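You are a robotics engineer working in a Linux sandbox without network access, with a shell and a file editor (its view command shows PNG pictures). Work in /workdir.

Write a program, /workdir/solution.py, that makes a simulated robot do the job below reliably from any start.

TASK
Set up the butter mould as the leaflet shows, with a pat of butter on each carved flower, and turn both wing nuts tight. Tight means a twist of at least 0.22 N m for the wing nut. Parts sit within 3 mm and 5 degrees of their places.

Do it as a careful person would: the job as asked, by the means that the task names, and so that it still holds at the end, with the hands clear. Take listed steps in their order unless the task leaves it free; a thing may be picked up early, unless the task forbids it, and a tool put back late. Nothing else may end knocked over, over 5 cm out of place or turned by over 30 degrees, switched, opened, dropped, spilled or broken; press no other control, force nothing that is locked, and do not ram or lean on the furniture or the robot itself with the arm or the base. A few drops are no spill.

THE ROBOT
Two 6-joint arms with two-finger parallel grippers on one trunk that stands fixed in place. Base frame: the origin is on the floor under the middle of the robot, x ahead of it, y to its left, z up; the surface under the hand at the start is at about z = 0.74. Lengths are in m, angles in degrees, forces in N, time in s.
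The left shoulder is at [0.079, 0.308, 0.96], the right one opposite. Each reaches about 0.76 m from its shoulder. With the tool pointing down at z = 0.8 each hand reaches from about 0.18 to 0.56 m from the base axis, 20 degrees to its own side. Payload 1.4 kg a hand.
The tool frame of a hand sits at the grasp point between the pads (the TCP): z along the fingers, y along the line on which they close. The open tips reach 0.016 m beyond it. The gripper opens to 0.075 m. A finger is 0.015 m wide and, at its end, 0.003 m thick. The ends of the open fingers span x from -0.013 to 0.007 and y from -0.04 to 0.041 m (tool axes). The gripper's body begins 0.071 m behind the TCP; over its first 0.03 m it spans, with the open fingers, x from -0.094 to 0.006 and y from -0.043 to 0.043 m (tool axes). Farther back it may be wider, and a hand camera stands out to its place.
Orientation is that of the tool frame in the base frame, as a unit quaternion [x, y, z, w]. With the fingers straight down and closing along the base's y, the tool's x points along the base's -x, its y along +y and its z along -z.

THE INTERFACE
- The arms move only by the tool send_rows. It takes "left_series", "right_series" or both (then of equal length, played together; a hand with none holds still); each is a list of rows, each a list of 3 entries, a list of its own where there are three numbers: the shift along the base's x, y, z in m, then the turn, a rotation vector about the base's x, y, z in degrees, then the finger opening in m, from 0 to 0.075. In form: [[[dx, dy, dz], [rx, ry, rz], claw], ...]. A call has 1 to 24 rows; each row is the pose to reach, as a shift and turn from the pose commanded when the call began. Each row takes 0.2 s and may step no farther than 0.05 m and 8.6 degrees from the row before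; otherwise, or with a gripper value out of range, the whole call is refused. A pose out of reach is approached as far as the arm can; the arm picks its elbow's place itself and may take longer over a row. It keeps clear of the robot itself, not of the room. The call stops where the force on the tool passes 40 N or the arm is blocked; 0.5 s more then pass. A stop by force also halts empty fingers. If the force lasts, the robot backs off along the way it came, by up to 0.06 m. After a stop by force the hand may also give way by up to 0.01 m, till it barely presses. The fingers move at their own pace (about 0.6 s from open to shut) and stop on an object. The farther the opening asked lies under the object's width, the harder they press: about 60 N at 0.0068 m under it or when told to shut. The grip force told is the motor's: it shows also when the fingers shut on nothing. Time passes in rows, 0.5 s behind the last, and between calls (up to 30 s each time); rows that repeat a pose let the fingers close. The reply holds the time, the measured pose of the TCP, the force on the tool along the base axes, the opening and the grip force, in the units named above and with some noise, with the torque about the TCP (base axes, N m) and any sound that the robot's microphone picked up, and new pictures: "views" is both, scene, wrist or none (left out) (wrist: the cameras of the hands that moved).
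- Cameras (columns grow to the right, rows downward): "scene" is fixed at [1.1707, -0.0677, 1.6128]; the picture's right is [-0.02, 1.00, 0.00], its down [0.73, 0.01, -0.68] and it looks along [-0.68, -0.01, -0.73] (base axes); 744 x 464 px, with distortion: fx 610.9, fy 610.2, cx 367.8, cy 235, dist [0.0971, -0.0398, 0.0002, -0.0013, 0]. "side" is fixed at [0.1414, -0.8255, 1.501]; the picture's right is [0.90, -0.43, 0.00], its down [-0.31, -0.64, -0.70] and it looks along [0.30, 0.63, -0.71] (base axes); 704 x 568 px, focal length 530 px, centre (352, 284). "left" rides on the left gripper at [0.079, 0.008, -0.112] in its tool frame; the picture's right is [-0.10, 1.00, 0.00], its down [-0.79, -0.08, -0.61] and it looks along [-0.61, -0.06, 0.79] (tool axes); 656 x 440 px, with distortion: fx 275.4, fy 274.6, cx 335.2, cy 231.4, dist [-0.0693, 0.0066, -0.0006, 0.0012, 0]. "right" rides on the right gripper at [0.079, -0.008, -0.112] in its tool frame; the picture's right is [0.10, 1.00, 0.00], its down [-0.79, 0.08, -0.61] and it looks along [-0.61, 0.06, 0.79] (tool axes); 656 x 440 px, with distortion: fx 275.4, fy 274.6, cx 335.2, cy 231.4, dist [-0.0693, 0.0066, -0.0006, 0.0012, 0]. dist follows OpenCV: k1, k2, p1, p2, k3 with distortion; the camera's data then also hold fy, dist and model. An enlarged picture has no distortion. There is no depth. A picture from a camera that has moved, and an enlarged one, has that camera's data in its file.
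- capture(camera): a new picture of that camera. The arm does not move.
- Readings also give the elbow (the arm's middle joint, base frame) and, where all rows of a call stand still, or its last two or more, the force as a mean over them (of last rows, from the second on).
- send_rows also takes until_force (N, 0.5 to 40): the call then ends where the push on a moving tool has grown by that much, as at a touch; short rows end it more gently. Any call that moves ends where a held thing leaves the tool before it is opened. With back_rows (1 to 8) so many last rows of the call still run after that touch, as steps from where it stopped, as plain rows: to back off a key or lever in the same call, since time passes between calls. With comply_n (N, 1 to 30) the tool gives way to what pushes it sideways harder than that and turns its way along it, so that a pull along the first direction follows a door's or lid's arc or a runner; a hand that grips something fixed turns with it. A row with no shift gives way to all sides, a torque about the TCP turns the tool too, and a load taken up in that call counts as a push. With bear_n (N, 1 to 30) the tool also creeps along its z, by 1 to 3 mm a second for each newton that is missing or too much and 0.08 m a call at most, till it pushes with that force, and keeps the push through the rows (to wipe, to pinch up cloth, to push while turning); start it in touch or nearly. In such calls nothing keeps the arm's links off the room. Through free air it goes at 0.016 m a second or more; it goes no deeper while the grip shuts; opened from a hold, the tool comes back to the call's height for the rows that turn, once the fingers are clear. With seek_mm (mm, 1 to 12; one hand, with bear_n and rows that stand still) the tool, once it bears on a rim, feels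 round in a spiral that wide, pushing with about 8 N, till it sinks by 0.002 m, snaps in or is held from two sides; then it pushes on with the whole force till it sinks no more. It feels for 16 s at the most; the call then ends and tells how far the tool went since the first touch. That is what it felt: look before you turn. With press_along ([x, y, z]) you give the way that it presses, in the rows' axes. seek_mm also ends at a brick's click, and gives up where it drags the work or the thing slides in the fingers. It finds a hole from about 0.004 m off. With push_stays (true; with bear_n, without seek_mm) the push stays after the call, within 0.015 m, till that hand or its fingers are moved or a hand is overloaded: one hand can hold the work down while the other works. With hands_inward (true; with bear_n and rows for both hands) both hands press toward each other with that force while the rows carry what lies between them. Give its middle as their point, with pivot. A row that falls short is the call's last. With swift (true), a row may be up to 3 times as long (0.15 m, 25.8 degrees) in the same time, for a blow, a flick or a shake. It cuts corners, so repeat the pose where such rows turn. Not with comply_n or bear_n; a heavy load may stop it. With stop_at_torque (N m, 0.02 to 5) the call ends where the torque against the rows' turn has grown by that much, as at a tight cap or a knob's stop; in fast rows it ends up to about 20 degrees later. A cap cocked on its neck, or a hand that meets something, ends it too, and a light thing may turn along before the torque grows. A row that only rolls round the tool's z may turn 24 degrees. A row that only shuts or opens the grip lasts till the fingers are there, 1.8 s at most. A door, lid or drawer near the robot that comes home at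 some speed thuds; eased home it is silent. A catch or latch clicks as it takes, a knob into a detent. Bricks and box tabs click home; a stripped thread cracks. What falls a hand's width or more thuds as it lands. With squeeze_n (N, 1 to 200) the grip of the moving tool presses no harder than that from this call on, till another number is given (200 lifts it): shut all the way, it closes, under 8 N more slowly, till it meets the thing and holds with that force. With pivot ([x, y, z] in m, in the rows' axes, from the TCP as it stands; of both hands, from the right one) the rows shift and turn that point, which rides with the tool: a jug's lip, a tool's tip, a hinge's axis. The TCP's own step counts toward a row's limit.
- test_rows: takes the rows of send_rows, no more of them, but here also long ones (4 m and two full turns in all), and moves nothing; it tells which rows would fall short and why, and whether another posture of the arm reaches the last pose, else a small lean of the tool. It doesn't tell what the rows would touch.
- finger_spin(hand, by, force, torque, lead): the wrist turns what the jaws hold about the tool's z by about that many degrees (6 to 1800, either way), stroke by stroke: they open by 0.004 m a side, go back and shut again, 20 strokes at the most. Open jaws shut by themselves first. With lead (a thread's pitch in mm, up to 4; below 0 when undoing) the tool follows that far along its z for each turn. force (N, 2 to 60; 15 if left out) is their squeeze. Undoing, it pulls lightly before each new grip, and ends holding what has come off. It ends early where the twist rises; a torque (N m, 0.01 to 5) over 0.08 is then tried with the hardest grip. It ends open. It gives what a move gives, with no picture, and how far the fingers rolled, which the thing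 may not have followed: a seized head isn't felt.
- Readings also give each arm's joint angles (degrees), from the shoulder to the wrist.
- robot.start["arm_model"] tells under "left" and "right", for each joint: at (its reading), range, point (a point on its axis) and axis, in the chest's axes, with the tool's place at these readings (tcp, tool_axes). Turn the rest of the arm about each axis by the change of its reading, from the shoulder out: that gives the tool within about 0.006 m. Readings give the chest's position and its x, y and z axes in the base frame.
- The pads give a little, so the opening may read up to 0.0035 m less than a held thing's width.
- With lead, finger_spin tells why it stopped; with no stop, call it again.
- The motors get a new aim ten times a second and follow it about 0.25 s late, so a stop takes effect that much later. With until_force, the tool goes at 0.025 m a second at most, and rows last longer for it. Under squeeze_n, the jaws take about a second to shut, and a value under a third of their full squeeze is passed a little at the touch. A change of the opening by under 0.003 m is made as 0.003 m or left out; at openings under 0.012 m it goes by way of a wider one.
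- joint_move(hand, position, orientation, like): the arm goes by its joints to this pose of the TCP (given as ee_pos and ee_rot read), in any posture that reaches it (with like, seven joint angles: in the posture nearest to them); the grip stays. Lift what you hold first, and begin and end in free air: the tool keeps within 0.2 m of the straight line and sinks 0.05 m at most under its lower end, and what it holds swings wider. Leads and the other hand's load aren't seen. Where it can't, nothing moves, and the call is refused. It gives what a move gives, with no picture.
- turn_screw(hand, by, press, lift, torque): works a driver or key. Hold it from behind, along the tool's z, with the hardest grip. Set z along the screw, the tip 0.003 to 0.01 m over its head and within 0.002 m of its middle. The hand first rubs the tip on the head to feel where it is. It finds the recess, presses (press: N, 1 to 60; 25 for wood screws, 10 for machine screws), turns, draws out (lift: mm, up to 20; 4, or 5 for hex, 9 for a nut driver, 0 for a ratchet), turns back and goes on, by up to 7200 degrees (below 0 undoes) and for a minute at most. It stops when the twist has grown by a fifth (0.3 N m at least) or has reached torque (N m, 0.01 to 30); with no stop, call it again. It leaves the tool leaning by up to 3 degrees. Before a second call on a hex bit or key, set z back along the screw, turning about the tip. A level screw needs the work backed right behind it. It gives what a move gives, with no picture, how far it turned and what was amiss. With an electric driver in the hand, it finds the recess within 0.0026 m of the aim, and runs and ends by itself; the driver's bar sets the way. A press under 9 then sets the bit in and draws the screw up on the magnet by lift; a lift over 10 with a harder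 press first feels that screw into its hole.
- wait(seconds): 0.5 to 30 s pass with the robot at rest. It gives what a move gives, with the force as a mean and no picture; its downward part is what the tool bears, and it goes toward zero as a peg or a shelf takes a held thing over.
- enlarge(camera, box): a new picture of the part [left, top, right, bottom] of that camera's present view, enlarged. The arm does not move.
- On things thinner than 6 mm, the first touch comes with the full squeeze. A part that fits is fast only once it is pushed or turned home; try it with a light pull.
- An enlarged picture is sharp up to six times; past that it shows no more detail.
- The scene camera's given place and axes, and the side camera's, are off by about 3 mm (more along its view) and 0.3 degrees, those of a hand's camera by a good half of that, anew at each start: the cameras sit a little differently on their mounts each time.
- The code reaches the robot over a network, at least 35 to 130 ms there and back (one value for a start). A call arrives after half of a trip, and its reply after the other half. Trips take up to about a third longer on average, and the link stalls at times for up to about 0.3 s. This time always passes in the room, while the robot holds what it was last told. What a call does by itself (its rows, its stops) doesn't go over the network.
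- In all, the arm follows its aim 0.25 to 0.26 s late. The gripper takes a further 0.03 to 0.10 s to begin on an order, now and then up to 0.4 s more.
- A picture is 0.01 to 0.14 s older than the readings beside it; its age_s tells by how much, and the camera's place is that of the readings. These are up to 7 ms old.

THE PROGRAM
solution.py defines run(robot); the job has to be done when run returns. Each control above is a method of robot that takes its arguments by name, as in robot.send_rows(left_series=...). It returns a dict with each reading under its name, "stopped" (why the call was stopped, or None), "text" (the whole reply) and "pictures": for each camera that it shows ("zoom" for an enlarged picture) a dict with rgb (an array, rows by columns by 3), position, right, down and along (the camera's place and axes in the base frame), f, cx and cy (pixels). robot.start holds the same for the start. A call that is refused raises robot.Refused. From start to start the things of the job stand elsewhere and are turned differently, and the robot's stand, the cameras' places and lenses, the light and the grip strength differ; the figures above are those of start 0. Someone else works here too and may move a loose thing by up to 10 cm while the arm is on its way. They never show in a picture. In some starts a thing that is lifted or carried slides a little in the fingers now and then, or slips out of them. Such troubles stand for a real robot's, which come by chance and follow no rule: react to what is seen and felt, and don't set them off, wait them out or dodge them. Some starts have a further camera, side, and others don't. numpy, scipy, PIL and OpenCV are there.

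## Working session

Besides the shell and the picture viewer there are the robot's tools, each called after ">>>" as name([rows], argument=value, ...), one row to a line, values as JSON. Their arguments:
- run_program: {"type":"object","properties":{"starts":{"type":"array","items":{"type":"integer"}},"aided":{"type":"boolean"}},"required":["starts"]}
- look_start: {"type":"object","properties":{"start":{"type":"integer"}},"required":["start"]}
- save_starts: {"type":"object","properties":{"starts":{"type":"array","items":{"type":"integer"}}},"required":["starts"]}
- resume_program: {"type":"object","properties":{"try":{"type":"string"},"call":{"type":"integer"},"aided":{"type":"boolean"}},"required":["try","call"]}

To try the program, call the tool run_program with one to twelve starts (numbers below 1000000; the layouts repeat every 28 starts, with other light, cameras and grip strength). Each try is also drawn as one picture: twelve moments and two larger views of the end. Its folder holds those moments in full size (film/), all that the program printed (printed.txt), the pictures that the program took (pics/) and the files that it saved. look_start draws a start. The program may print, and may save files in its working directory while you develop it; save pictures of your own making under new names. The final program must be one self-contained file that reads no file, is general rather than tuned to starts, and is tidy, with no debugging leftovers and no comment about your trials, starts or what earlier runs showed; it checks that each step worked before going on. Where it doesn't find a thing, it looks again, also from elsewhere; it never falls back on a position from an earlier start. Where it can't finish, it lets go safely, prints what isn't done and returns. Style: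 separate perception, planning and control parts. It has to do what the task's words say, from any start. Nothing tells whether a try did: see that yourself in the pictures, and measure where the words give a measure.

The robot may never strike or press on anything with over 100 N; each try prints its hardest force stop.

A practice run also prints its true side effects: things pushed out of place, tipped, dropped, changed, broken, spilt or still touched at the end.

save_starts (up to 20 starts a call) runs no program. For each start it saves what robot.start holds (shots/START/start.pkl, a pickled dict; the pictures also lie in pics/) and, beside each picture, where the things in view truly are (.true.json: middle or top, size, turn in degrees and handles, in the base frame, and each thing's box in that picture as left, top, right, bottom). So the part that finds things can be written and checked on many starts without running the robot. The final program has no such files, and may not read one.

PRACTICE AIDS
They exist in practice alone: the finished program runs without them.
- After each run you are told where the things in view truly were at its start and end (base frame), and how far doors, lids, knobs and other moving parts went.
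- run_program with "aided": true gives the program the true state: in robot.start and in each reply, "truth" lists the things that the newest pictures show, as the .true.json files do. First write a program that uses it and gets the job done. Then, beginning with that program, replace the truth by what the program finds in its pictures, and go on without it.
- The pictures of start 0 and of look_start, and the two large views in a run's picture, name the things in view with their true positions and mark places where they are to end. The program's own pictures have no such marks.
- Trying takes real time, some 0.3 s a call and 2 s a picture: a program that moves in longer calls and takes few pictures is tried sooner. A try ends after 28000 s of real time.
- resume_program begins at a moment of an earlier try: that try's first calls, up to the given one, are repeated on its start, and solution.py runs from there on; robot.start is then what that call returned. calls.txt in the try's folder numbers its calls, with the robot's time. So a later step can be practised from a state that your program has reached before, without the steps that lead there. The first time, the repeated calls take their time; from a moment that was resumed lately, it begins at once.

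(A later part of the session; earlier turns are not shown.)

```bash
cd /workdir; cat src/planning.py
```

```text
from finding import *

# ---------------------------------------------------------------- planning

OPEN, STUD = 0.075, 0.118
SMALL_PARTS = ("carved plate", "pressing block", "press bar", "wing nut")
WING_TIP = 16.4 * MM
STRAIN = 42 * MM  # Nearer than this to full stretch, the hand is far from where it is read.
NUT_RESTS = [(LYING, 1.0)] + [(pose(rot_x(a * DEG), UP * 9 * MM * math.sin(a * DEG)), a / 40) for a in (0, 12, 26)]
HOME = (0.25, 0.46, 0.98, 29, 0)
HIGH_LOOKOUTS = [(0.25, 0.21, 0.98, -18, 0), (0.42, 0.14, 1.03, -15, 18), (0.42, 0.44, 1.03, 10, 18), HOME]
LOW_LOOKOUTS = [(0.22, 0.3, 0.93, 0, -12), (0.27, 0.05, 0.93, -45, -8), (0.48, 0.02, 0.95, -30, 22), (0.52, 0.28, 0.95, 0, 22),
                (0.42, 0.52, 0.95, 35, 15)]
RAKE_HOLD, RAKE_SLOPE, DROOP = np.array([-115, 0, 7]) * MM, 38 * DEG, 30 * DEG
PAD = np.array([-1, 0, 9]) * MM
TIP = np.array([(6.5, 16.4), (-7.5, 16.4), (-13, 8), (-17, 3)]) * MM


def raised(m, height):
    return moved(m, UP * height)


def between(a, b, part):
    d, turn = pose_gap(a, b)
    return moved(a, d * part, turn * part)


def box_dots(xs, ys, zs, spacing):
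    grid = np.stack(np.meshgrid(*(np.linspace(a, b, int((b - a) / spacing) + 2) for a, b in (xs, ys, zs))), -1).reshape(-1, 3)
    return grid[((grid == grid.min(0)) | (grid == grid.max(0))).any(1)]


class HandCloud:
    """Points on the gripper and its camera, in the tool frame."""

    def __init__(self):
        back = np.insert(np.vstack([TIP / MM, FINGER_BACK[5:]]), 1, 0, axis=1)
        thick = np.interp(-back[:, 2], -FINGER_FRONT[:, 2], FINGER_FRONT[:, 1])
        lines = (back, back + np.outer(thick, [0, 1, 0]), FINGER_FRONT, FINGER_FRONT * [1, 0, 1])
        finger = np.vstack([dots(line, 4)[dots(line, 4)[:, 2] > -4] for line in lines] + [dots(line, 10) for line in lines])
        camera = apply(pose(rot_y(-37.6 * DEG), (79, 0, -112)), box_dots((-11, 11), (-20, 20), (-22, 0), 12))
        body = np.vstack([box_dots((-94, 7), (-50, 50), (-105, -58), 15), box_dots((-74, -14), (-30, 30), (-190, -105), 22),
                          camera, dots([(-14, 0, -120), (74, 0, -120)], 12)])
        self.points = np.vstack([finger * [1, -1, 1], finger, body]) * MM
        self.side = np.outer(np.repeat([-0.5, 0.5, 0], [len(finger), len(finger), len(body)]), [0, 1, 0])
        self.tip = self.points[:, 2] > -5 * MM
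        self.body = body * MM
        self.hull = self.at(OPEN)[ConvexHull(self.at(OPEN)).vertices]

    def at(self, opening):
        return self.points + self.side * np.asarray(opening)[..., None, None]


CLOUD = HandCloud()


def pinch(x, y, low, heading, lean):
    """The tool pose with the pads over (x, y) and the lowest point of the fingers at the height `low`."""
    rot = tool_rot(heading, lean)
    pad = rot @ PAD
    return pose(rot, (x - pad[0], y - pad[1], low + (TIP @ [math.sin(lean), math.cos(lean)]).max()))


class Grasps:
    """The ways to hold a kind of part: tool poses in its frame, widths, costs, and for a nut how it must rest.
    Only the `seating` ones serve to build it in. The fingers go into the notches of a board that lies flat in `notched`
    ones, and `rough` ones leave the part some way to shift."""

    def __init__(self, kind, seating, fetching=(), notched=(), rough=()):
        def spares_part(tool):
            body = apply(tool, CLOUD.body) - UP * SHAPES[kind].size[2] / 2
            return (np.abs(body) - SHAPES[kind].size / 2).max(1).min() > 6 * MM

        rows = [(*row, group) for group, rows in enumerate((seating, fetching, notched, rough)) for row in rows
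                if spares_part(row[0])]
        self.tools, self.widths, self.costs, self.rests, group = (np.array(column) for column in zip(*rows))
        self.kind, self.rough, self.seating = kind, group == 3, np.where(group == 0, 0, np.inf)
        self.openings = np.minimum(self.widths + np.array([17, 17, 6, 30])[group] * MM, OPEN)
        self.need_level = (self.rests == 1) & ~self.rough & ((LYING @ self.tools)[:, 2, 0] < -0.4)

    def costs_at(self, places, handled=True):
        """A lying nut that has been handled rolls onto a wing, whose tip a leaning hand would miss."""
        suited = (self.rests == rest_of(self.kind, places)[:, None]) | (self.kind != "wing nut")
        return np.where(suited, self.costs + 6 * handled * self.need_level, np.inf)


def flat_grasps(low, sides, leans=range(-30, 51, 10), askew=(0,)):
    """Grasps on a pair of faces. Each side is a heading (degrees), a width and places along the faces (mm), with costs."""
    return [(pinch(*rot_z(heading * DEG)[:2, 0] * along * MM, low * MM, (heading + off) * DEG, lean * DEG), width * MM,
             cost + ((lean - 8) / 38) ** 2, 0)
            for first, width, places in sides for heading in (first, first + 180)
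            for along, cost in places for lean in leans for off in askew]


def knob_grasps(low, leans):
    return flat_grasps(low, [(heading, 20.4, [(0, 0.2 * (heading % 90 > 0))]) for heading in range(0, 180, 15)], leans)


def nut_grasps():
    """By the boss when it stands, else by the tips of the wings, or roughly along its axis when it lies."""
    def by_boss(*leans):
        return [(pinch(0, 0, 2.5 * MM, heading * DEG, lean * DEG), 18 * MM, abs(lean) / 60, 0)
                for heading in (0, 180) for lean in leans]

    by_tips = [(inv(rest) @ pinch(*apply(rest, UP * WING_TIP)[:2], 0, heading * DEG, lean * DEG), 46 * MM, 0.4 * (lean == -30), i)
               for i, rest in ((1, LYING), (2, NODDING)) for heading in (-90, 90) for lean in (-30, -20, -10, 0, 15, 30, 40, 48)]
    by_ends = [(inv(LYING) @ pinch(0, -11 * MM, 0, heading * DEG, lean * DEG), 20 * MM, 1.5 + abs(lean - 5) / 60, 1)
               for heading in (0, 180) for lean in (-25, -12, 0, 20, 35, 47)]
    return dict(seating=by_boss(0), fetching=by_tips + by_boss(-20, 20, 40), rough=by_ends)


def board_grasps(kind, low, along_top, across, notched):
    """By its faces when it stands. When it lies flat: across it, or between two notches to stand it up.
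    Places on the flat board are (x, z) in its frame, in mm."""
    def lying(width, places, headings, leans):
        return [(inv(RESTS[kind][1]) @ pinch(x * MM, -z * MM, 1.5 * MM, heading * DEG, lean * DEG), width, abs(lean - 8) / 40, 0)
                for x, z in places for heading in headings for lean in leans]

    height, (width, places, heading, leans) = SHAPES[kind].size[2], notched
    return dict(seating=flat_grasps(low, [(0, 10, along_top)]), notched=lying(width * MM, places, [heading], leans),
                fetching=lying(height, [(x, height / 2 / MM) for x in across], (0, 180), range(-30, 51, 16)))


def plate_grasps():
    """The last ones serve to turn over a plate that lies face down."""
    face_down = shift(0, 0, 12 * MM) @ pose(UPSIDE_DOWN)
    by_end = flat_grasps(1.5, [(0, 46, [(-22, 1.2)])], (-30, -10, 10, 30, 42, 52))
    return dict(seating=flat_grasps(1.5, [(0, 46, [(0, 0), (-12, 0.3), (-20, 1.2)]), (90, 66, [(0, 0.8), (-11, 1.4)])],
                                    (*range(-30, 41, 10), 47)),
                rough=flat_grasps(2, [(0, 46, [(-24, 1.2)]), (90, 66, [(-15, 1.6)])], (15, 22, 28, 34, 41, 48, 55))
                + flat_grasps(2, [(0, 46, [(-19, 1.6)])], (15, 25, 33, 41, 48, 55), (-20, 20)),
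                fetching=[(face_down @ tool, *rest) for tool, *rest in by_end])


def stance(thing):
    """The pose of a part that its grasps refer to."""
    if thing.kind != "wing nut":
        return thing.pose
    return pose(between(at_rest(thing.kind, thing.pose), thing.pose, 0.15)[:3, :3], thing.pose[:3, 3])


BAR_MIDDLE = [(0, 28, [(0, 0), (25, 0.3), (-25, 0.5)])]
GRASPS = {kind: Grasps(kind, **groups) for kind, groups in {
    "carved plate": plate_grasps(),
    "butter pat": dict(seating=flat_grasps(17, [(0, 44, [(0, 0)]), (90, 64, [(0, 1.2)])]),
                       fetching=flat_grasps(12, [(0, 44, [(-15, 1)]), (90, 64, [(-8, 2)])], (35, 45, 55))),
    "pressing block": dict(seating=knob_grasps(13, range(-30, 51, 10)) + knob_grasps(16, [58])),
    "long side": board_grasps("long side", 35, [(-19, 0.1), (21, 0), (-36, 0.6), (38, 0.4)], (-20, 20),
                              (67.1, [(-39, 47), (39, 47)], 90, (44, 52))),
    "cross board": board_grasps("cross board", 33, [(-2, 0), (-7, 0.3)], (0,), (47, [(0, 11)], -90, (53,))),
    "press bar": dict(seating=flat_grasps(2, BAR_MIDDLE, range(-30, 31, 10)),
                      fetching=flat_grasps(2, BAR_MIDDLE, (40, 50))
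                      + flat_grasps(2, [(0, 28, [(RAKE_HOLD[0] / MM, 3)])], (20, 30, 40, 47, 53))),
    "wing nut": nut_grasps()}.items()}


class Relief:
    """How high everything stands on each cell, grown sideways by 2, 6 and 16 mm."""

    def __init__(self, floor, bodies):
        self.floor, self.heights = floor, np.maximum(Floor.heights_of(bodies), floor.heights)
        self.grown = np.stack([cv2.dilate(self.heights, cv2.getStructuringElement(cv2.MORPH_ELLIPSE, (k, k)))
                               for k in (3, 7, 17)])

    def above(self, pts, level):
        return pts[..., 2] - self.grown[(level, *Floor.cells(pts))]

    def crowding(self, tools, openings):
        """Cost of having the hand at these poses: infinite where it would touch, raised where it comes close."""
        pts = CLOUD.at(openings) @ tools[:, :3, :3].transpose(0, 2, 1) + tools[:, None, :3, 3]
        level, margin = np.where(CLOUD.tip, 0, 1), np.where(CLOUD.tip, -0.5 * MM, 3 * MM)
        touches = (self.above(pts, level) < margin).any(1)
        return np.where(touches, np.inf, 0.6 * (self.above(pts, level + 1) < margin).any(1))

    def room(self, reserved=()):
        """Each cell's distance from the nearest one on which nothing may be put."""
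        free = (self.floor.usable & (self.heights < TABLE + 3 * MM)).astype(np.uint8)
        for pts in reserved:
            Floor.paint(free, pts, 0)
        return cv2.distanceTransform(free, cv2.DIST_L2, 5) * Floor.CELL


def squeeze_cost(value, least, easy):
    return np.where(value < least, np.inf, 2 * np.clip((easy - value) / (easy - least), 0, None) ** 2)


def reach_cost(hand, tools):
    """How hard these tool poses are for the arm: infinite out of reach or with the hand in the table."""
    q, spare = hand.kin.solve(tools)
    q = q - hand.error[Hand.OFFSET]
    room = np.minimum(q - hand.kin.low, hand.kin.high - q)[..., [0, 1, 3, 4, 5]].min(-1)
    room = np.minimum(room, hand.kin.high[2] - q[..., 2] - 15 * DEG)
    lowest = (tools[..., 2, :3] @ CLOUD.hull.T).min(-1) + tools[..., 2, 3]
    strain = (spare < STRAIN) * (11 - 4 * spare / STRAIN)
    cost = squeeze_cost(spare, -5 * MM, 70 * MM) + strain + squeeze_cost(room, 4 * DEG, 22 * DEG)
    return np.where(lowest > TABLE - 1 * MM, cost, np.inf)


def footprint(shape, where, margin=0.0):
    half = shape.size[:2] / 2 + margin
    return apply(where, box_dots((-half[0], half[0]), (-half[1], half[1]), (0, 0), 0.012))


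def mirrored(hand, x, y, z, heading, lean):
    """A tool pose that is given for the left hand, on this hand's side."""
    side = np.sign(hand.kin.foot[1])
    return pose(tool_rot(side * heading * DEG, lean * DEG), (x, side * y, z))


class Move:
    """One pick and place. `tool` is the grasp in the part's frame; `goal` is None for a place on the table."""

    def __init__(self, cost, thing, hand, grasp, place, goal):
        self.cost, self.thing, self.hand, self.place, self.goal, self.tries = cost, thing, hand, place, goal, 0
        self.tool, self.width, self.opening, self.rough = grasp
        self.rakes, self.droop = None, 0

    def spare(self):
        """How far short of full stretch the arm is at the grasp."""
        return self.hand.kin.solve(self.thing.pose @ self.tool)[1]


class Planner:
    REGRASP = 2.5

    def __init__(self, world):
        self.world, self.floor = world, Floor()
        self.hands = list(world.hands.values())
        self.reserved = []

    def relief(self, *without):
        return Relief(self.floor, [t for t in self.world.things if t not in without and not t.holder])

    def spots(self, thing, relief):
        """Resting poses on free table, and their costs."""
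        room = relief.room(self.reserved)
        grid = np.mgrid[0.2:0.6:0.02, -0.6:0.6:0.02].reshape(2, -1).T
        space = room[Floor.cells(grid)] - min(norm(thing.shape.size[:2]) / 2, 0.045)
        chosen = []
        for hand in self.hands:
            cost = squeeze_cost(space, 0.012, 0.06) + ((np.linalg.norm(grid - hand.kin.foot[:2], axis=1) - 0.33) / 0.2) ** 2
            for _ in range(14):
                best = np.argmin(cost)
                if cost[best] < np.inf:
                    chosen.append((grid[best], squeeze_cost(space[best], 0.012, 0.06)))
                    cost[np.linalg.norm(grid - grid[best], axis=1) < 0.045] = np.inf
        nut, upset = thing.kind == "wing nut", rest_of(thing.kind, thing.pose) > 0
        rests = NUT_RESTS if nut else [(rest, 0) for rest in RESTS[thing.kind][:None if upset else 1]]
        found = [(pose(rot_z(yaw * DEG), (*at, TABLE)) @ rest, cost + extra + norm(at - thing.pose[:2, 3]))
                 for at, cost in chosen for yaw in range(0, 360, 20) for rest, extra in rests]
        found = [row for row in found if nut or room[Floor.cells(apply(row[0], thing.shape.rim))].min() > 0.015]
        return np.array([p for p, _ in found]).reshape(-1, 4, 4), np.array([c for _, c in found])

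    def route(self, thing, goals, hands, aside=False, later=None, without=None, as_rake=False):
        """The first move of the cheapest way to a goal in one of these hands, by way of the table if need be or if
        `aside`. `later` is the relief from which the part would be fetched if it is not to be built in yet."""
        grasps, relief = GRASPS[thing.kind], self.relief(thing, without)
        stopover = self.REGRASP * (3 if thing.kind in ("long side", "cross board", "butter pat") else 1)

        def reach(places, lift):
            tools = places[:, None] @ grasps.tools
            return np.array([np.maximum(reach_cost(hand, tools), reach_cost(hand, tools + shift(0, 0, lift) - np.eye(4)))
                             for hand in self.hands])

        def crowding(among, place, openings=grasps.openings):
            return among.crowding(place @ grasps.tools, openings)

        start = raised(stance(thing), 2 * MM) if is_perched(thing.kind, thing.pose) else at_rest(thing.kind, thing.pose)
        start = max(start, thing.pose, key=lambda m: m[2, 3]) if thing.kind != "wing nut" else start
        places, count = np.array(goals), len(goals)
        here = reach(start[None], 0.03) + grasps.costs_at(start[None], thing.handled)
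        for hand, tool in thing.tried_grasps:
            here[self.hands.index(hand), 0] += 1.5 * np.exp(-np.abs(grasps.tools - tool)[:, :3, :3].max((1, 2)) / 0.2)
        now, then = (here + crowding(among, start) for among in (relief, later or relief))
        putting = reach(places, 0.04) + (np.where(np.abs(grasps.tools[:, 0, 3]) > 0.1, 0, np.inf) if as_rake else grasps.seating)
        putting += 0 if later else [crowding(relief, p, grasps.widths + 6 * MM) for p in places]
        putting[[hand not in hands for hand in self.hands]] = np.inf
        picking, rests = np.full_like(putting, np.inf), places
        if aside or (then + putting).min() > stopover:
            spots, spot_costs = self.spots(thing, relief)
            places, rests = np.vstack([places, spots]), np.array([*places, *(at_rest(thing.kind, m) for m in spots)])
            putting = np.hstack([putting, reach(spots, 0.03)])
            picking = np.hstack([picking, reach(rests[count:], 0.03) + grasps.costs_at(rests[count:])
                                 + spot_costs[:, None] + stopover])
        checked, final = set(range(count)), np.arange(len(places)) < count
        here = np.where(final[:, None], np.inf if aside else then, now)
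        while True:
            onward = [np.where(final, 0.0, np.inf)]
            for _ in range(3):
                held = (putting + onward[-1][:, None]).min(1, keepdims=True)
                onward.append(np.where(final, 0.0, (picking + held).min((0, 2))))
            total = here + putting + onward[3][:, None]
            if total.min() == np.inf:
                return None
            h, p, g = np.unravel_index(np.argmin(total), total.shape)
            second = np.argmin((picking[:, p:p + 1] + putting).min((0, 2)) + onward[2])
            if p < count or {p, second} <= checked:
                grasp = grasps.tools[g], grasps.widths[g], grasps.openings[g], grasps.rough[g]
                return Move(total.min(), thing, self.hands[h], grasp, places[p], p if p < count else None)
            for spot in {p, second} - checked:
                putting[:, spot] += crowding(relief, places[spot])
                picking[:, spot] += np.maximum(*(crowding(among, rests[spot]) for among in (relief, later or relief)))
                checked.add(spot)

    def aside(self, hand):
        """The move that puts what the hand holds on the table, as it is held."""
        thing, relief = hand.load, self.relief()
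        spots, costs = self.spots(thing, relief)
        tools = spots @ inv(thing.grip)
        costs = costs + np.minimum(reach_cost(hand, tools), 50)
        few = np.argsort(costs)[:60]
        best = few[np.argmin(costs[few] + np.minimum(relief.crowding(tools[few], np.full(len(few), OPEN)), 20))]
        grasp = inv(thing.grip), hand.width + 2 * MM, min(hand.width + 19 * MM, OPEN), False
        return Move(costs[best], thing, hand, grasp, spots[best], None)

    def rakes(self, thing, bar):
        """Poses from which the bar would droop down behind a far part, each with a pull that makes the part easier to
        fetch; best first."""
        def hardship(pull):
            place, grasps = moved(at_rest(thing.kind, thing.pose), pull), GRASPS[thing.kind]
            costs = grasps.costs_at(place[None])[0] + relief.crowding(place @ grasps.tools, grasps.openings)
            return min((costs + reach_cost(hand, place @ grasps.tools)).min() for hand in self.hands)

        relief, outline = self.relief(thing), apply(thing.pose, thing.shape.rim)
        room, lasting = relief.room(), relief.room(self.reserved)
        outward, found = min((thing.centre - hand.kin.foot for hand in self.hands), key=norm), []
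        level, as_it_lies = outline[:, 2].max() - 9 * MM, hardship(np.zeros(3))
        for swerve, length in itertools.product(range(-40, 41, 10), (0.07, 0.1, 0.13)):
            heading = math.atan2(*outward[1::-1]) + swerve * DEG
            ahead = rot_z(heading)[:, 0]
            behind = ((outline - thing.centre) @ ahead + (outline[:, 2] - level) / math.tan(RAKE_SLOPE)).max() + 0.012
            tip = thing.centre + ahead * behind
            place = pose(rot_z(heading) @ rot_y(RAKE_SLOPE), (*tip[:2], level)) @ shift(-bar.shape.size[0] / 2, 0, 0)
            way = -np.linspace(0, length, 9)[:, None, None] * ahead
            gaps = room[Floor.cells(outline + way)].min(1)
            if gaps.min() >= min(gaps[0], 0.012) and relief.above(apply(place, bar.shape.rim) + way, 1).min() > 0:
                cost = squeeze_cost(lasting[Floor.cells(outline + way[-1])].min(), 0.012, 0.05) + (swerve / 30) ** 2
                cost += (wrap(heading - yaw_of(thing.pose), math.pi / 2) / 0.4) ** 2 + ((0.12 - length) / 0.05) ** 2
                after = hardship(-ahead * length)
                if after <= as_it_lies - 1:
                    found.append((cost + min(after, 12), place @ about(RAKE_HOLD, rot_y(-DROOP)), -ahead * length))
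        return [row[1:] for row in sorted(found, key=lambda row: row[0]) if row[0] < np.inf]

    def free_hands(self):
        return [hand for hand in self.hands if not hand.load]

    def vantages(self, point):
        """Hands and tool poses that look down on the point, from a few sides."""
        relief = self.relief()
        for distance, swerve in ((0.17, 0), (0.22, 35), (0.22, -35), (0.13, 0)):
            options = []
            for hand in self.free_hands():
                heading = math.atan2(*(point - hand.kin.foot)[1::-1]) + swerve * DEG
                for lean in np.array([-10, 0, 15, 30, 45]) * DEG:
                    rot = tool_rot(heading, lean)
                    tool = pose(rot, [*point[:2], TABLE] - rot[:, 2] * distance + rot[:, 0] * 0.025)
                    cost = reach_cost(hand, tool) + relief.crowding(raised(tool, -0.03)[None], np.array([OPEN]))[0]
                    options.append((cost + abs(lean) + norm((point - hand.kin.foot)[:2]), hand, tool))
            cost, hand, tool = min(options, key=lambda row: row[0])
            if cost < np.inf:
                yield hand, tool

    def lookouts(self, rows):
        """Hands and tool poses for these views of the table, as far as there is room for them."""
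        relief = self.relief()
        for hand in self.free_hands():
            for tool in (mirrored(hand, *row) for row in rows):
                if relief.crowding(raised(tool, -0.03)[None], np.array([OPEN]))[0] < np.inf:
                    yield hand, tool

    def path(self, hand, goal, opening):
        """Tool poses that lead to the goal: up, over what is in the way, and down."""
        relief, start = self.relief(), hand.tool
        cloud = np.vstack([CLOUD.at(max(opening, hand.width))[::2]]
                          + [apply(t.grip, t.shape.rim) for t in self.world.things if t.holder is hand])
        best = (-np.inf, None)
        for tuck in (0.0, 0.12):
            for level in TABLE + np.array([0.025, 0.05, 0.08, 0.11, 0.14, 0.18]):
                ends = [raised(m, max(0.0, level - apply(m, cloud)[:, 2].min())) for m in (start, goal)]
                a, b = (hand.joints_for(m) for m in ends)
                middle = hand.true_tool((a + b) / 2)
                inward = unit((hand.kin.foot - middle[:3, 3]) * [1, 1, 0]) * tuck
                middle = moved(middle, inward + UP * max(0.0, level - apply(middle, cloud)[:, 2].min()))
                c = hand.joints_for(middle)
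                steps = [np.linspace(p, q, int(np.abs(q - p).max() / (3 * DEG)) + 2) for p, q in ((a, c), (c, b))]
                gap = min(relief.above(apply(hand.true_tool(q), cloud), 2).min() for q in np.vstack(steps))
                if gap > best[0] + 2 * MM:
                    best = (gap, [ends[0], middle, ends[1]])
                if gap > 0.018:
                    return best[1]
        return best[1]

    def loose(self):
        return [t for t in self.world.things if (t.kind in SMALL_PARTS or t.tried_grasps) and not t.base]

    def lying_on(self, base, where):
        """The loose parts that would be in the way of the base at this pose."""
        def gap(thing):
            pts = apply(inv(where) @ thing.pose, thing.shape.rim)
            return (np.abs(pts[:, :2]) - base.shape.size[:2] / 2).max(1).min()

        return [t for t in self.loose() if gap(t) < 0.025]

    def fallen_on(self, base):
        return [t for t in self.lying_on(base, base.pose) if is_perched(t.kind, t.pose)]

    def site(self, base):
        """Where the base is best worked on."""
        room = self.relief(base, *self.loose()).room()
        outline = footprint(base.shape, np.eye(4))
        best = (np.inf, base.pose)
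        for yaw in np.arange(30, 151, 10) * DEG:
            for x, y in np.mgrid[0.29:0.5:0.015, -0.18:0.21:0.015].reshape(2, -1).T:
                cost = ((x - 0.35) / 0.055) ** 2 + ((y - 0.01) / 0.07) ** 2 + ((yaw - math.pi / 2) / 0.4) ** 2
                if cost < best[0]:
                    where = pose(rot_z(yaw_of(base.pose) + wrap(yaw - yaw_of(base.pose), math.pi)), (x, y, TABLE))
                    cost += squeeze_cost(room[Floor.cells(apply(where, outline))].min(), 0.012, 0.05)
                    cost += sum({"wing nut": 0.1, "press bar": 1.5}.get(t.kind, 0.7) for t in self.lying_on(base, where))
                    best = min(best, (cost, where), key=lambda row: row[0])
        return best[1]

    def carry_base(self, base, site):
        """For each hand its tool poses on a stud at both ends of the base's way, and how high the base must be lifted."""
        relief = self.relief(base)
        turns = [(heading * DEG, lean * DEG) for lean in range(0, 51, 16) for heading in range(-180, 180, 15)]
        upright = np.array([pinch(0, 0, 0.062, *turn) for turn in turns])
        headings, leans = np.array(turns).T
        options = []
        for where in (site, site @ pose(rot_z(math.pi))):
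            turn = wrap(yaw_of(where) - yaw_of(base.pose))
            twist = wrap(headings - headings[:, None] - turn) ** 2 + np.where(leans == leans[:, None], 0, np.inf)
            for ways in ((-1, 1), (1, -1)):
                holds = []
                for hand, way in zip(self.hands, ways):
                    ends = [upright + shift(*apply(m, [way * STUD, 0, 0])) - np.eye(4) for m in (base.pose, where)]
                    costs = [reach_cost(hand, e) + relief.crowding(e, np.full(len(e), 0.045))
                             + wrap(headings - math.atan2(*(e[0, :3, 3] - hand.kin.foot)[1::-1])) ** 2 for e in ends]
                    both = costs[0][:, None] + costs[1] + twist + (leans - 0.4) ** 2
                    holds.append([(both[i].min(), (ends[0][i], ends[1][both[i].argmin()])) for i in both.min(1).argsort()[:16]])
                options += [(turn ** 2 + a + b, dict(zip(self.hands, tools)), where)
                            for (a, b), tools in (zip(*pair) for pair in itertools.product(*holds))]
        best = (np.inf, None)
        for cost, tools, where in sorted(options, key=lambda row: row[0]):
            if cost < best[0]:
                gap = min(self.apart({hand: between(*ends, part) for hand, ends in tools.items()}) for part in (0, 0.5, 1))
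                best = min(best, (cost + squeeze_cost(gap, 0.05, 0.1), tools, where), key=lambda row: row[0])
        if best[1] is None:
            return None
        swept = np.vstack([footprint(base.shape, between(base.pose, best[2], part)) for part in np.linspace(0, 1, 20)])
        highest = relief.grown[(1, *Floor.cells(swept))].max() - TABLE
        return best[1], best[2], highest + 0.015 if highest > 2 * MM else 0.0

    def apart(self, tools):
        """The gap between the two arms with their tools at these poses."""
        clouds = []
        for hand, tool in tools.items():
            joints = hand.kin.frames(hand.joints_for(tool))[0]
            links = dots(joints[2:5], 0.03)
            clouds.append((np.vstack([apply(tool, CLOUD.at(OPEN)[::4]), links]), len(links)))
        (a, a_links), (b, b_links) = clouds
        gaps = np.linalg.norm(a[:, None] - b, axis=2)
        gaps[-a_links:] -= 0.04
        gaps[:, -b_links:] -= 0.04
        return gaps.min()
```

```bash
cd /workdir; cat src/world.py
```

```text
from scipy.linalg import block_diag
from vision import *
from kin import *

TABLE = 0.74


def nudged(m, twist):
    """The pose m shifted and turned in its own axes."""
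    return m @ pose(exp_rot(twist[3:]), twist[:3])


def carried(rot, lever):
    """Takes a shift and turn given in the axes rot to base axes, about a point that lies `lever` further on."""
    return np.block([[rot, np.cross(rot.T, lever).T], [np.zeros((3, 3)), rot]])


def locate_by_fingers(view, opening):
    """The pose of a hand's camera in the tool frame, from the outline of the fingers, and its covariance."""
    fingers = hand_bodies(np.eye(4), opening)[1:]
    mover = Mover(view, view.pose[:3, 3])
    prior = spread(1.6, 0.15)
    search([view], fingers, mover, prior, tries=600)
    left = fit([view], fingers, [mover], prior, blurs=(2.0, 1.2, 0.8), spacing=2.0)
    axes = np.kron(np.eye(2), view.pose[:3, :3])
    return view.pose, axes.T @ left @ axes + spread(0.2, 0.02)


class FixedCamera:
    """The scene or side camera, with the correction to its given pose."""

    def __init__(self, name, picture):
        self.name, self.view = name, View(picture)
        self.pose = self.view.pose
        self.prior = spread((3, 3, 6), 0.35)

    def box_round(self, points, least=130):
        """The part of the picture to enlarge for these points, or None if they are out of view."""
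        self.view.pose = self.pose
        pixels, size = self.view.project(points)[0], np.array([self.view.width, self.view.height])
        if not self.view.inside(pixels).any():
            return None
        half = size / size[0] * min(max(((np.ptp(pixels, axis=0) + 16) / size * size[0]).max(), least), size[0]) / 2
        middle = np.clip((pixels.min(0) + pixels.max(0)) / 2, half, size - half)
        return [int(v) for v in (*(middle - half), *(middle + half))]

    def correct(self, step):
        self.pose = nudged(self.pose, step)


class Hand:
    """Where a hand truly is: its readings, and what the pictures have shown to be wrong with them."""

    OFFSET, JOINTS, TOOL, SLACK, MOUNT = slice(0, 6), slice(0, 22), slice(22, 28), slice(28, 34), slice(34, 40)
    USUAL = np.array([0, 35, 70, 60, 0, 0]) * DEG
    LEAST_BEND = 18 * DEG
    PLAY = np.array([0.2, 0.12, 0.15, 0.25, 0.35, 0.35]) * DEG

    def __init__(self, name, start):
        self.name = name
        model = start["arm_model"][name]
        self.kin = Kinematics(model, np.array(start["chest position"]))
        self.error, self.load, self.load_width = np.zeros(40), None, 0.0
        self.take_reading(start)
        view = View(start["pictures"][name])
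        view.pose = inv(self.kin.frames(self.kin.from_reading(model["at"]))[2]) @ view.pose
        self.given_mount, mount_cov = locate_by_fingers(view, self.width)
        sigmas = np.array([1, 2.5, 2.5, 3, 3, 3] + [0.1, 0.15, 0.5, 1] + [1.2] * 6 + [0.7] * 6) * DEG
        self.prior = block_diag(np.diag(sigmas ** 2), spread(1.5, 0.3), self.slack_cov(), mount_cov)

    def take_reading(self, reply):
        self.reading = pose(Rotation.from_quat(reply[self.name + "_ee_rot"]).as_matrix(), reply[self.name + "_ee_pos"])
        self.joints = self.kin.from_reading(reply[self.name + "_joint angles"])
        self.width = reply[self.name + "_width"]
        self.force = np.array(reply[self.name + "_force"])
        self.torque = np.array(reply[self.name + "_ft_torque"])

    def has_lost_load(self):
        return self.load is not None and self.width < min(self.load_width - 4 * MM, self.load_width * 0.6)

    def weight_torques(self, q):
        points, axes, tool = self.kin.frames(q)
        masses = [(1.3, (points[1] + points[2]) / 2), (1.0, (points[2] + points[3]) / 2), (0.85, points[4]),
                  (0.65, apply(tool, [-0.04, 0, -0.1]))]
        moments = [sum(m * (c - points[j]) for m, c in masses[j - 1:]) for j in range(1, 5)]
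        return (np.cross(moments, -9.81 * UP) * axes[1:5]).sum(1)

    def joint_terms(self, q):
        """What a joint's error is made of: an offset, sag under weight, and a trend over its range."""
        sag = np.eye(6)[:, 1:5] * self.weight_torques(q)
        return np.hstack([np.eye(6), sag, np.diag(q - self.USUAL), np.diag((q - self.USUAL) ** 2 / 2)])

    def joint_error(self, q):
        return self.joint_terms(q) @ self.error[self.JOINTS]

    def true_tool(self, q):
        return nudged(self.kin.frames(q + self.joint_error(q))[2], self.error[self.TOOL] + self.error[self.SLACK])

    def joints_for(self, tool):
        """The joint readings at which the tool truly has this pose, within their ranges and short of a straight elbow."""
        true = self.kin.solve(tool @ inv(nudged(np.eye(4), self.error[self.TOOL] + self.error[self.SLACK])))[0]
        read = true - self.joint_error(true - self.joint_error(true - self.error[self.OFFSET]))
        read += np.array([0, -0.49, 1, -0.51, 0, 0]) * max(0.0, self.LEAST_BEND - read[2])
        return np.clip(read, self.kin.low + 1.5 * DEG, self.kin.high - 1.5 * DEG)

    @property
    def tool(self):
        return self.true_tool(self.joints) @ inv(self.kin.frames(self.joints)[2]) @ self.reading

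    @property
    def mount(self):
        return nudged(self.given_mount, self.error[self.MOUNT])

    @property
    def pose(self):
        """The pose of the hand's camera."""
        return self.tool @ self.mount

    def slack_cov(self):
        rows = np.kron(np.eye(2), self.reading[:3, :3].T) @ self.kin.jacobian(self.joints) * self.PLAY
        return rows @ rows.T + spread(0.6, 0.1)

    def tool_rows(self, point):
        """How the tool shifts at this point and turns, for each term of the error."""
        tool, rows = self.tool, np.zeros((6, len(self.error)))
        lever = point - tool[:3, 3]
        jacobian = carried(np.eye(3), lever) @ self.kin.jacobian(self.joints + self.joint_error(self.joints))
        rows[:, self.JOINTS] = jacobian @ self.joint_terms(self.joints)
        rows[:, self.TOOL] = rows[:, self.SLACK] = carried(tool[:3, :3], lever)
        return rows

    def correct(self, step):
        self.error = self.error + step

    def bodies(self):
        return hand_bodies(self.tool, self.width)


class Thing(Body):
    """A part on the table, in the mould (`base` is set) or in a hand (`holder` is set, `grip` is its pose there)."""

    def __init__(self, shape, where):
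        super().__init__(shape, where)
        self.kind = shape.name
        self.holder = self.grip = self.base = None
        self.seen, self.tried_grasps, self.strikes, self.rakes = (0.0, 0.0), [], 0, 0
        self.lost, self.handled, self.guesses = False, False, []

    def fits(self, least=0.62):
        """Whether the last picture agreed with the pose, or showed too little of the thing to tell."""
        return self.seen[0] > least or self.seen[1] < 10

    @property
    def centre(self):
        return apply(self.pose, UP * self.shape.size[2] / 2)

    def correct(self, step):
        if self.holder:
            self.grip = moved(self.grip, step[:3], step[3:])
        else:
            self.pose = moved(self.pose, step[:3], step[3:])


class World:
    """A Kalman filter over the cameras' and the arms' errors and the poses of the things."""

    def __init__(self, start):
        self.hands = {name: Hand(name, start) for name in ("left", "right")}
        self.cameras = {name: FixedCamera(name, p) for name, p in start["pictures"].items() if name not in self.hands}
        self.things, self.slots, self.cov = [], {}, np.zeros((0, 0))
        for item in (*self.hands.values(), *self.cameras.values()):
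            self.reset(item, item.prior)

    def reset(self, item, cov):
        """Forgets what the filter knew of the item and gives it this covariance."""
        if item not in self.slots:
            self.slots[item] = np.arange(len(self.cov), len(self.cov) + len(cov))
            self.cov = block_diag(self.cov, cov)
        at = self.slots[item]
        self.cov[at], self.cov[:, at] = 0, 0
        self.cov[np.ix_(at, at)] = cov

    def add(self, thing, cov):
        self.things.append(thing)
        self.reset(thing, cov)
        return thing

    @property
    def known(self):
        return [t for t in self.things if not (t.base or t).lost]

    def of_kind(self, kind):
        return [t for t in self.things if t.kind == kind]

    def state(self):
        return self.cov.copy(), [(item, {k: v.copy() for k, v in vars(item).items() if k in ("pose", "grip", "error")
                                         and v is not None}) for item in self.slots]

    def restore(self, state):
        self.cov = state[0].copy()
        for item, values in state[1]:
            vars(item).update({k: v.copy() for k, v in values.items()})

    def loosen(self, thing, cov):
        """The thing may have been pushed, and with it all that is built on it. A held one may have slid."""
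        rows = np.zeros((len(self.cov), 6))
        for t in self.things:
            if t is thing or t.base is thing:
                rows[self.slots[t]] = carried(np.eye(3), t.pose[:3, 3] - thing.pose[:3, 3])
        self.cov += rows @ cov @ rows.T

    def jolt(self, thing):
        """A held thing has touched something: it may have shifted between the pads, and the arm has given way."""
        self.loosen(thing, spread((0.4, 0.02, 0.4), (0.05, 3 if thing.kind == "butter pat" else 0.5, 0.05)))
        self.slacken(thing.holder, 1)
        for base in self.of_kind("base"):
            self.loosen(base, spread((0.25, 0.25, 0), (0, 0, 0.1)))

    def slacken(self, hand, times):
        slack = self.slots[hand][Hand.SLACK]
        self.cov[np.ix_(slack, slack)] += hand.slack_cov() * times

    def take_reading(self, reply):
        for hand in self.hands.values():
            before = hand.joints
            hand.take_reading(reply)
            travel = np.abs(hand.joints - before).max() / DEG
            keep, at = math.exp(-travel / 25), self.slots[hand][Hand.SLACK]
            hand.error[Hand.SLACK] *= keep
            self.cov[at] *= keep
            self.cov[:, at] *= keep
            self.cov[np.ix_(at, at)] += hand.slack_cov() * (1 - keep ** 2 + min(travel, 1) * 0.4 + 0.01)
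        self.follow_hands()

    def follow_hands(self):
        for t in self.things:
            if t.holder:
                t.pose = t.holder.tool @ t.grip

    def rows(self, item, pivot):
        """How the item (for a hand: its camera) shifts and turns about the pivot, for each term of the state."""
        rows = np.zeros((6, len(self.cov)))
        at, lever = self.slots[item], pivot - item.pose[:3, 3]
        if isinstance(item, Hand):
            rows[:, at] = item.tool_rows(pivot)
            rows[:, at[Hand.MOUNT]] = carried(item.pose[:3, :3], lever)
        elif isinstance(item, FixedCamera):
            rows[:, at] = carried(item.pose[:3, :3], lever)
        elif item.holder:
            rows[:, self.slots[item.holder]] = item.holder.tool_rows(pivot)
            rows[:, at] = carried(item.holder.tool[:3, :3], lever)
        else:
            rows[:, at] = carried(np.eye(3), lever)
        return rows

    def doubt(self, item, other):
        """Covariance of the item's pose relative to the other's, about the item's origin."""
        rows = self.rows(item, item.pose[:3, 3]) - self.rows(other, item.pose[:3, 3])
        return rows @ self.cov @ rows.T

    def take(self, thing, hand, grip, cov):
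        thing.holder, thing.grip, thing.base, thing.lost = hand, grip, None, False
        hand.load, hand.load_width = thing, hand.width
        self.reset(thing, cov)
        self.follow_hands()

    def put(self, thing, where, cov, beside=None):
        """The thing stands free at this pose, known as well as cov says, relative to `beside` if that is given."""
        if thing.holder:
            thing.holder.load = None
        thing.holder = thing.grip = None
        thing.pose, thing.shape, thing.strikes, thing.lost, thing.handled = where, SHAPES[thing.kind], 0, False, True
        self.reset(thing, cov)
        if beside:
            rows, at = self.rows(beside, where[:3, 3]), self.slots[thing]
            shared = rows @ self.cov
            self.cov[at] += shared
            self.cov[:, at] += shared.T
            self.cov[np.ix_(at, at)] += shared @ rows.T

    def relocate(self, thing, where, cov, beside):
        """The thing was found at this pose, or half a turn from it; what is built on it has gone along."""
        if thing.kind != "wing nut" and where[2, 2] > 0.7:
            where = min(where, where @ pose(rot_z(math.pi)), key=lambda m: norm(pose_gap(thing.pose, m)[1]))
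        riders = [(t, where @ inv(thing.pose) @ t.pose) for t in self.things if t.base is thing]
        self.put(thing, where, cov, beside)
        for t, there in riders:
            self.put(t, there, spread(0.5, 0.5), thing)

    def correct(self, step):
        for item, at in self.slots.items():
            item.correct(step[at])
        self.follow_hands()

    def sight(self, view, camera, thing, pixel):
        """Takes in that the thing's middle shows at this pixel, if that is credible. Returns whether it was."""
        view.pose, at = camera.pose, thing.centre
        rows = pull_rows(view, np.array([at, at]), np.eye(2), at) @ (self.rows(thing, at) - self.rows(camera, at))
        miss, scatter = pixel - view.project(at)[0], rows @ self.cov @ rows.T + np.eye(2) * 2.5 ** 2
        credible = miss @ np.linalg.solve(scatter, miss) < 14
        if credible:
            gain = np.linalg.solve(scatter, rows @ self.cov).T
            self.cov = self.cov - gain @ scatter @ gain.T
            self.correct(gain @ miss)
        return credible

    def observe(self, view, camera, things=None, rough=True):
        """Fits the things to a picture of this camera and updates the filter. Each thing's `seen` tells how it fits."""
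        view.pose = camera.pose
        scene = self.known
        hands = {hand: hand.bodies() for hand in self.hands.values()}
        covers = sum(hands.values(), [BEAM])
        shown = []
        for t in scene if things is None else things:
            t.seen = (0.0, 0.0)
            if len(visible_edges(view, t, scene, covers)["pixel"]) >= 10:
                shown.append(t)
        if not shown:
            return
        pivot = camera.tool[:3, 3] if isinstance(camera, Hand) else view.pose[:3, 3]
        movers = [Mover(view, pivot)] + [Mover(t, t.pose[:3, 3]) for t in shown]
        rows = np.vstack([self.rows(item, m.pivot) for item, m in zip([camera] + shown, movers)])
        prior = rows @ self.cov @ rows.T + np.kron(np.eye(len(movers)), spread(0.03, 0.01))
        if rough:
            self.find_roughly(view, camera, movers, prior, [Mover(b, pivot) for b in hands.get(camera, [])], covers)
        left = fit([view], shown, movers, prior, scene, covers)
        for t in shown:
            t.seen = support(view, t, scene, covers)
        good = [t for t in shown if t.seen[0] > 0.55]
        if len(good) < len(shown):
            left = fit([view], good, movers, prior, scene, covers, blurs=(1.3, 1.0))
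        found = np.concatenate([m.state for m in movers])
        fitted = view.pose
        for m in movers[1:]:
            m.set(np.zeros(6))
        gain = np.linalg.solve(prior, rows @ self.cov).T
        step = gain @ found
        self.cov = self.cov - gain @ (prior - left) @ gain.T
        self.cov = (self.cov + self.cov.T) / 2
        self.correct(step)
        if isinstance(camera, Hand):
            rest = inv(camera.tool) @ fitted @ inv(camera.mount)
            camera.error[Hand.SLACK] += np.concatenate([rest[:3, 3], log_rot(rest[:3, :3])])
            self.follow_hands()

    def find_roughly(self, view, camera, movers, prior, riders, covers):
        """Brings the camera, then each thing, within the fit's reach, where the filter is less sure than that."""
        def blur(i, cov):
            pts = apply(movers[i].thing.pose, movers[i].thing.shape.corners[::3])
            pts = pts[view.project(pts)[1] > 0.03]
            rows = np.vstack([pull_rows(view, pts, np.tile(a, (len(pts), 1)), movers[i].pivot) for a in np.eye(2)])
            return math.sqrt(np.median(((rows @ cov) * rows).sum(1))) if len(pts) else 0.0

        def settle(i):
            """Takes mover i as known: the others follow as far as they are bound to it."""
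            nonlocal prior
            at = np.arange(6 * i, 6 * i + 6)
            gain = np.linalg.solve(prior[np.ix_(at, at)] + np.eye(6) * 1e-10, prior[at]).T
            step = (gain @ (movers[i].state - expected[i])).reshape(-1, 6)
            prior = prior - gain @ prior[at]
            for j in waiting:
                expected[j] += step[j]
                movers[j].set(expected[j].copy())

        def own(i):
            return prior[6 * i:6 * i + 6, 6 * i:6 * i + 6]

        expected = np.zeros((len(movers), 6))
        waiting = sorted(range(1, len(movers)), key=lambda i: -norm(movers[i].thing.shape.size))
        given = prior - prior[:, :6] @ np.linalg.solve(prior[:6, :6], prior[:6])
        steady = [i for i in waiting if movers[i].thing.holder is not camera
                  and np.trace(given[6 * i:6 * i + 3, 6 * i:6 * i + 3]) < (6 * MM) ** 2]
        if steady:
            i = max(steady, key=lambda i: norm(movers[i].thing.shape.size) / norm(movers[i].pivot - view.pose[:3, 3]))
            cov = self.doubt(movers[i].thing, camera)
            if blur(i, cov) > 2.0:
                about = carried(np.eye(3), movers[0].pivot - movers[i].pivot)
                search([view], [movers[j].thing for j in steady], movers[0], 1.5 * about @ cov @ about.T, self.known, covers)
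                for m in riders:
                    m.set(movers[0].state)
            held = [j for j in waiting if j not in steady]
            waiting, rest = held, waiting
            settle(0)
            waiting = rest
        while waiting:
            i = waiting.pop(0)
            thing = movers[i].thing
            cov = own(i) if steady else self.doubt(thing, camera)
            if thing.holder and np.trace(cov[:3, :3]) > (6 * MM) ** 2:
                try_out(view, movers[i], cov, self.known, covers)
                settle(i)
            elif blur(i, cov) > 2.5:
                search([view], [thing], movers[i], cov, self.known, covers, tries=1000)
                settle(i)
```

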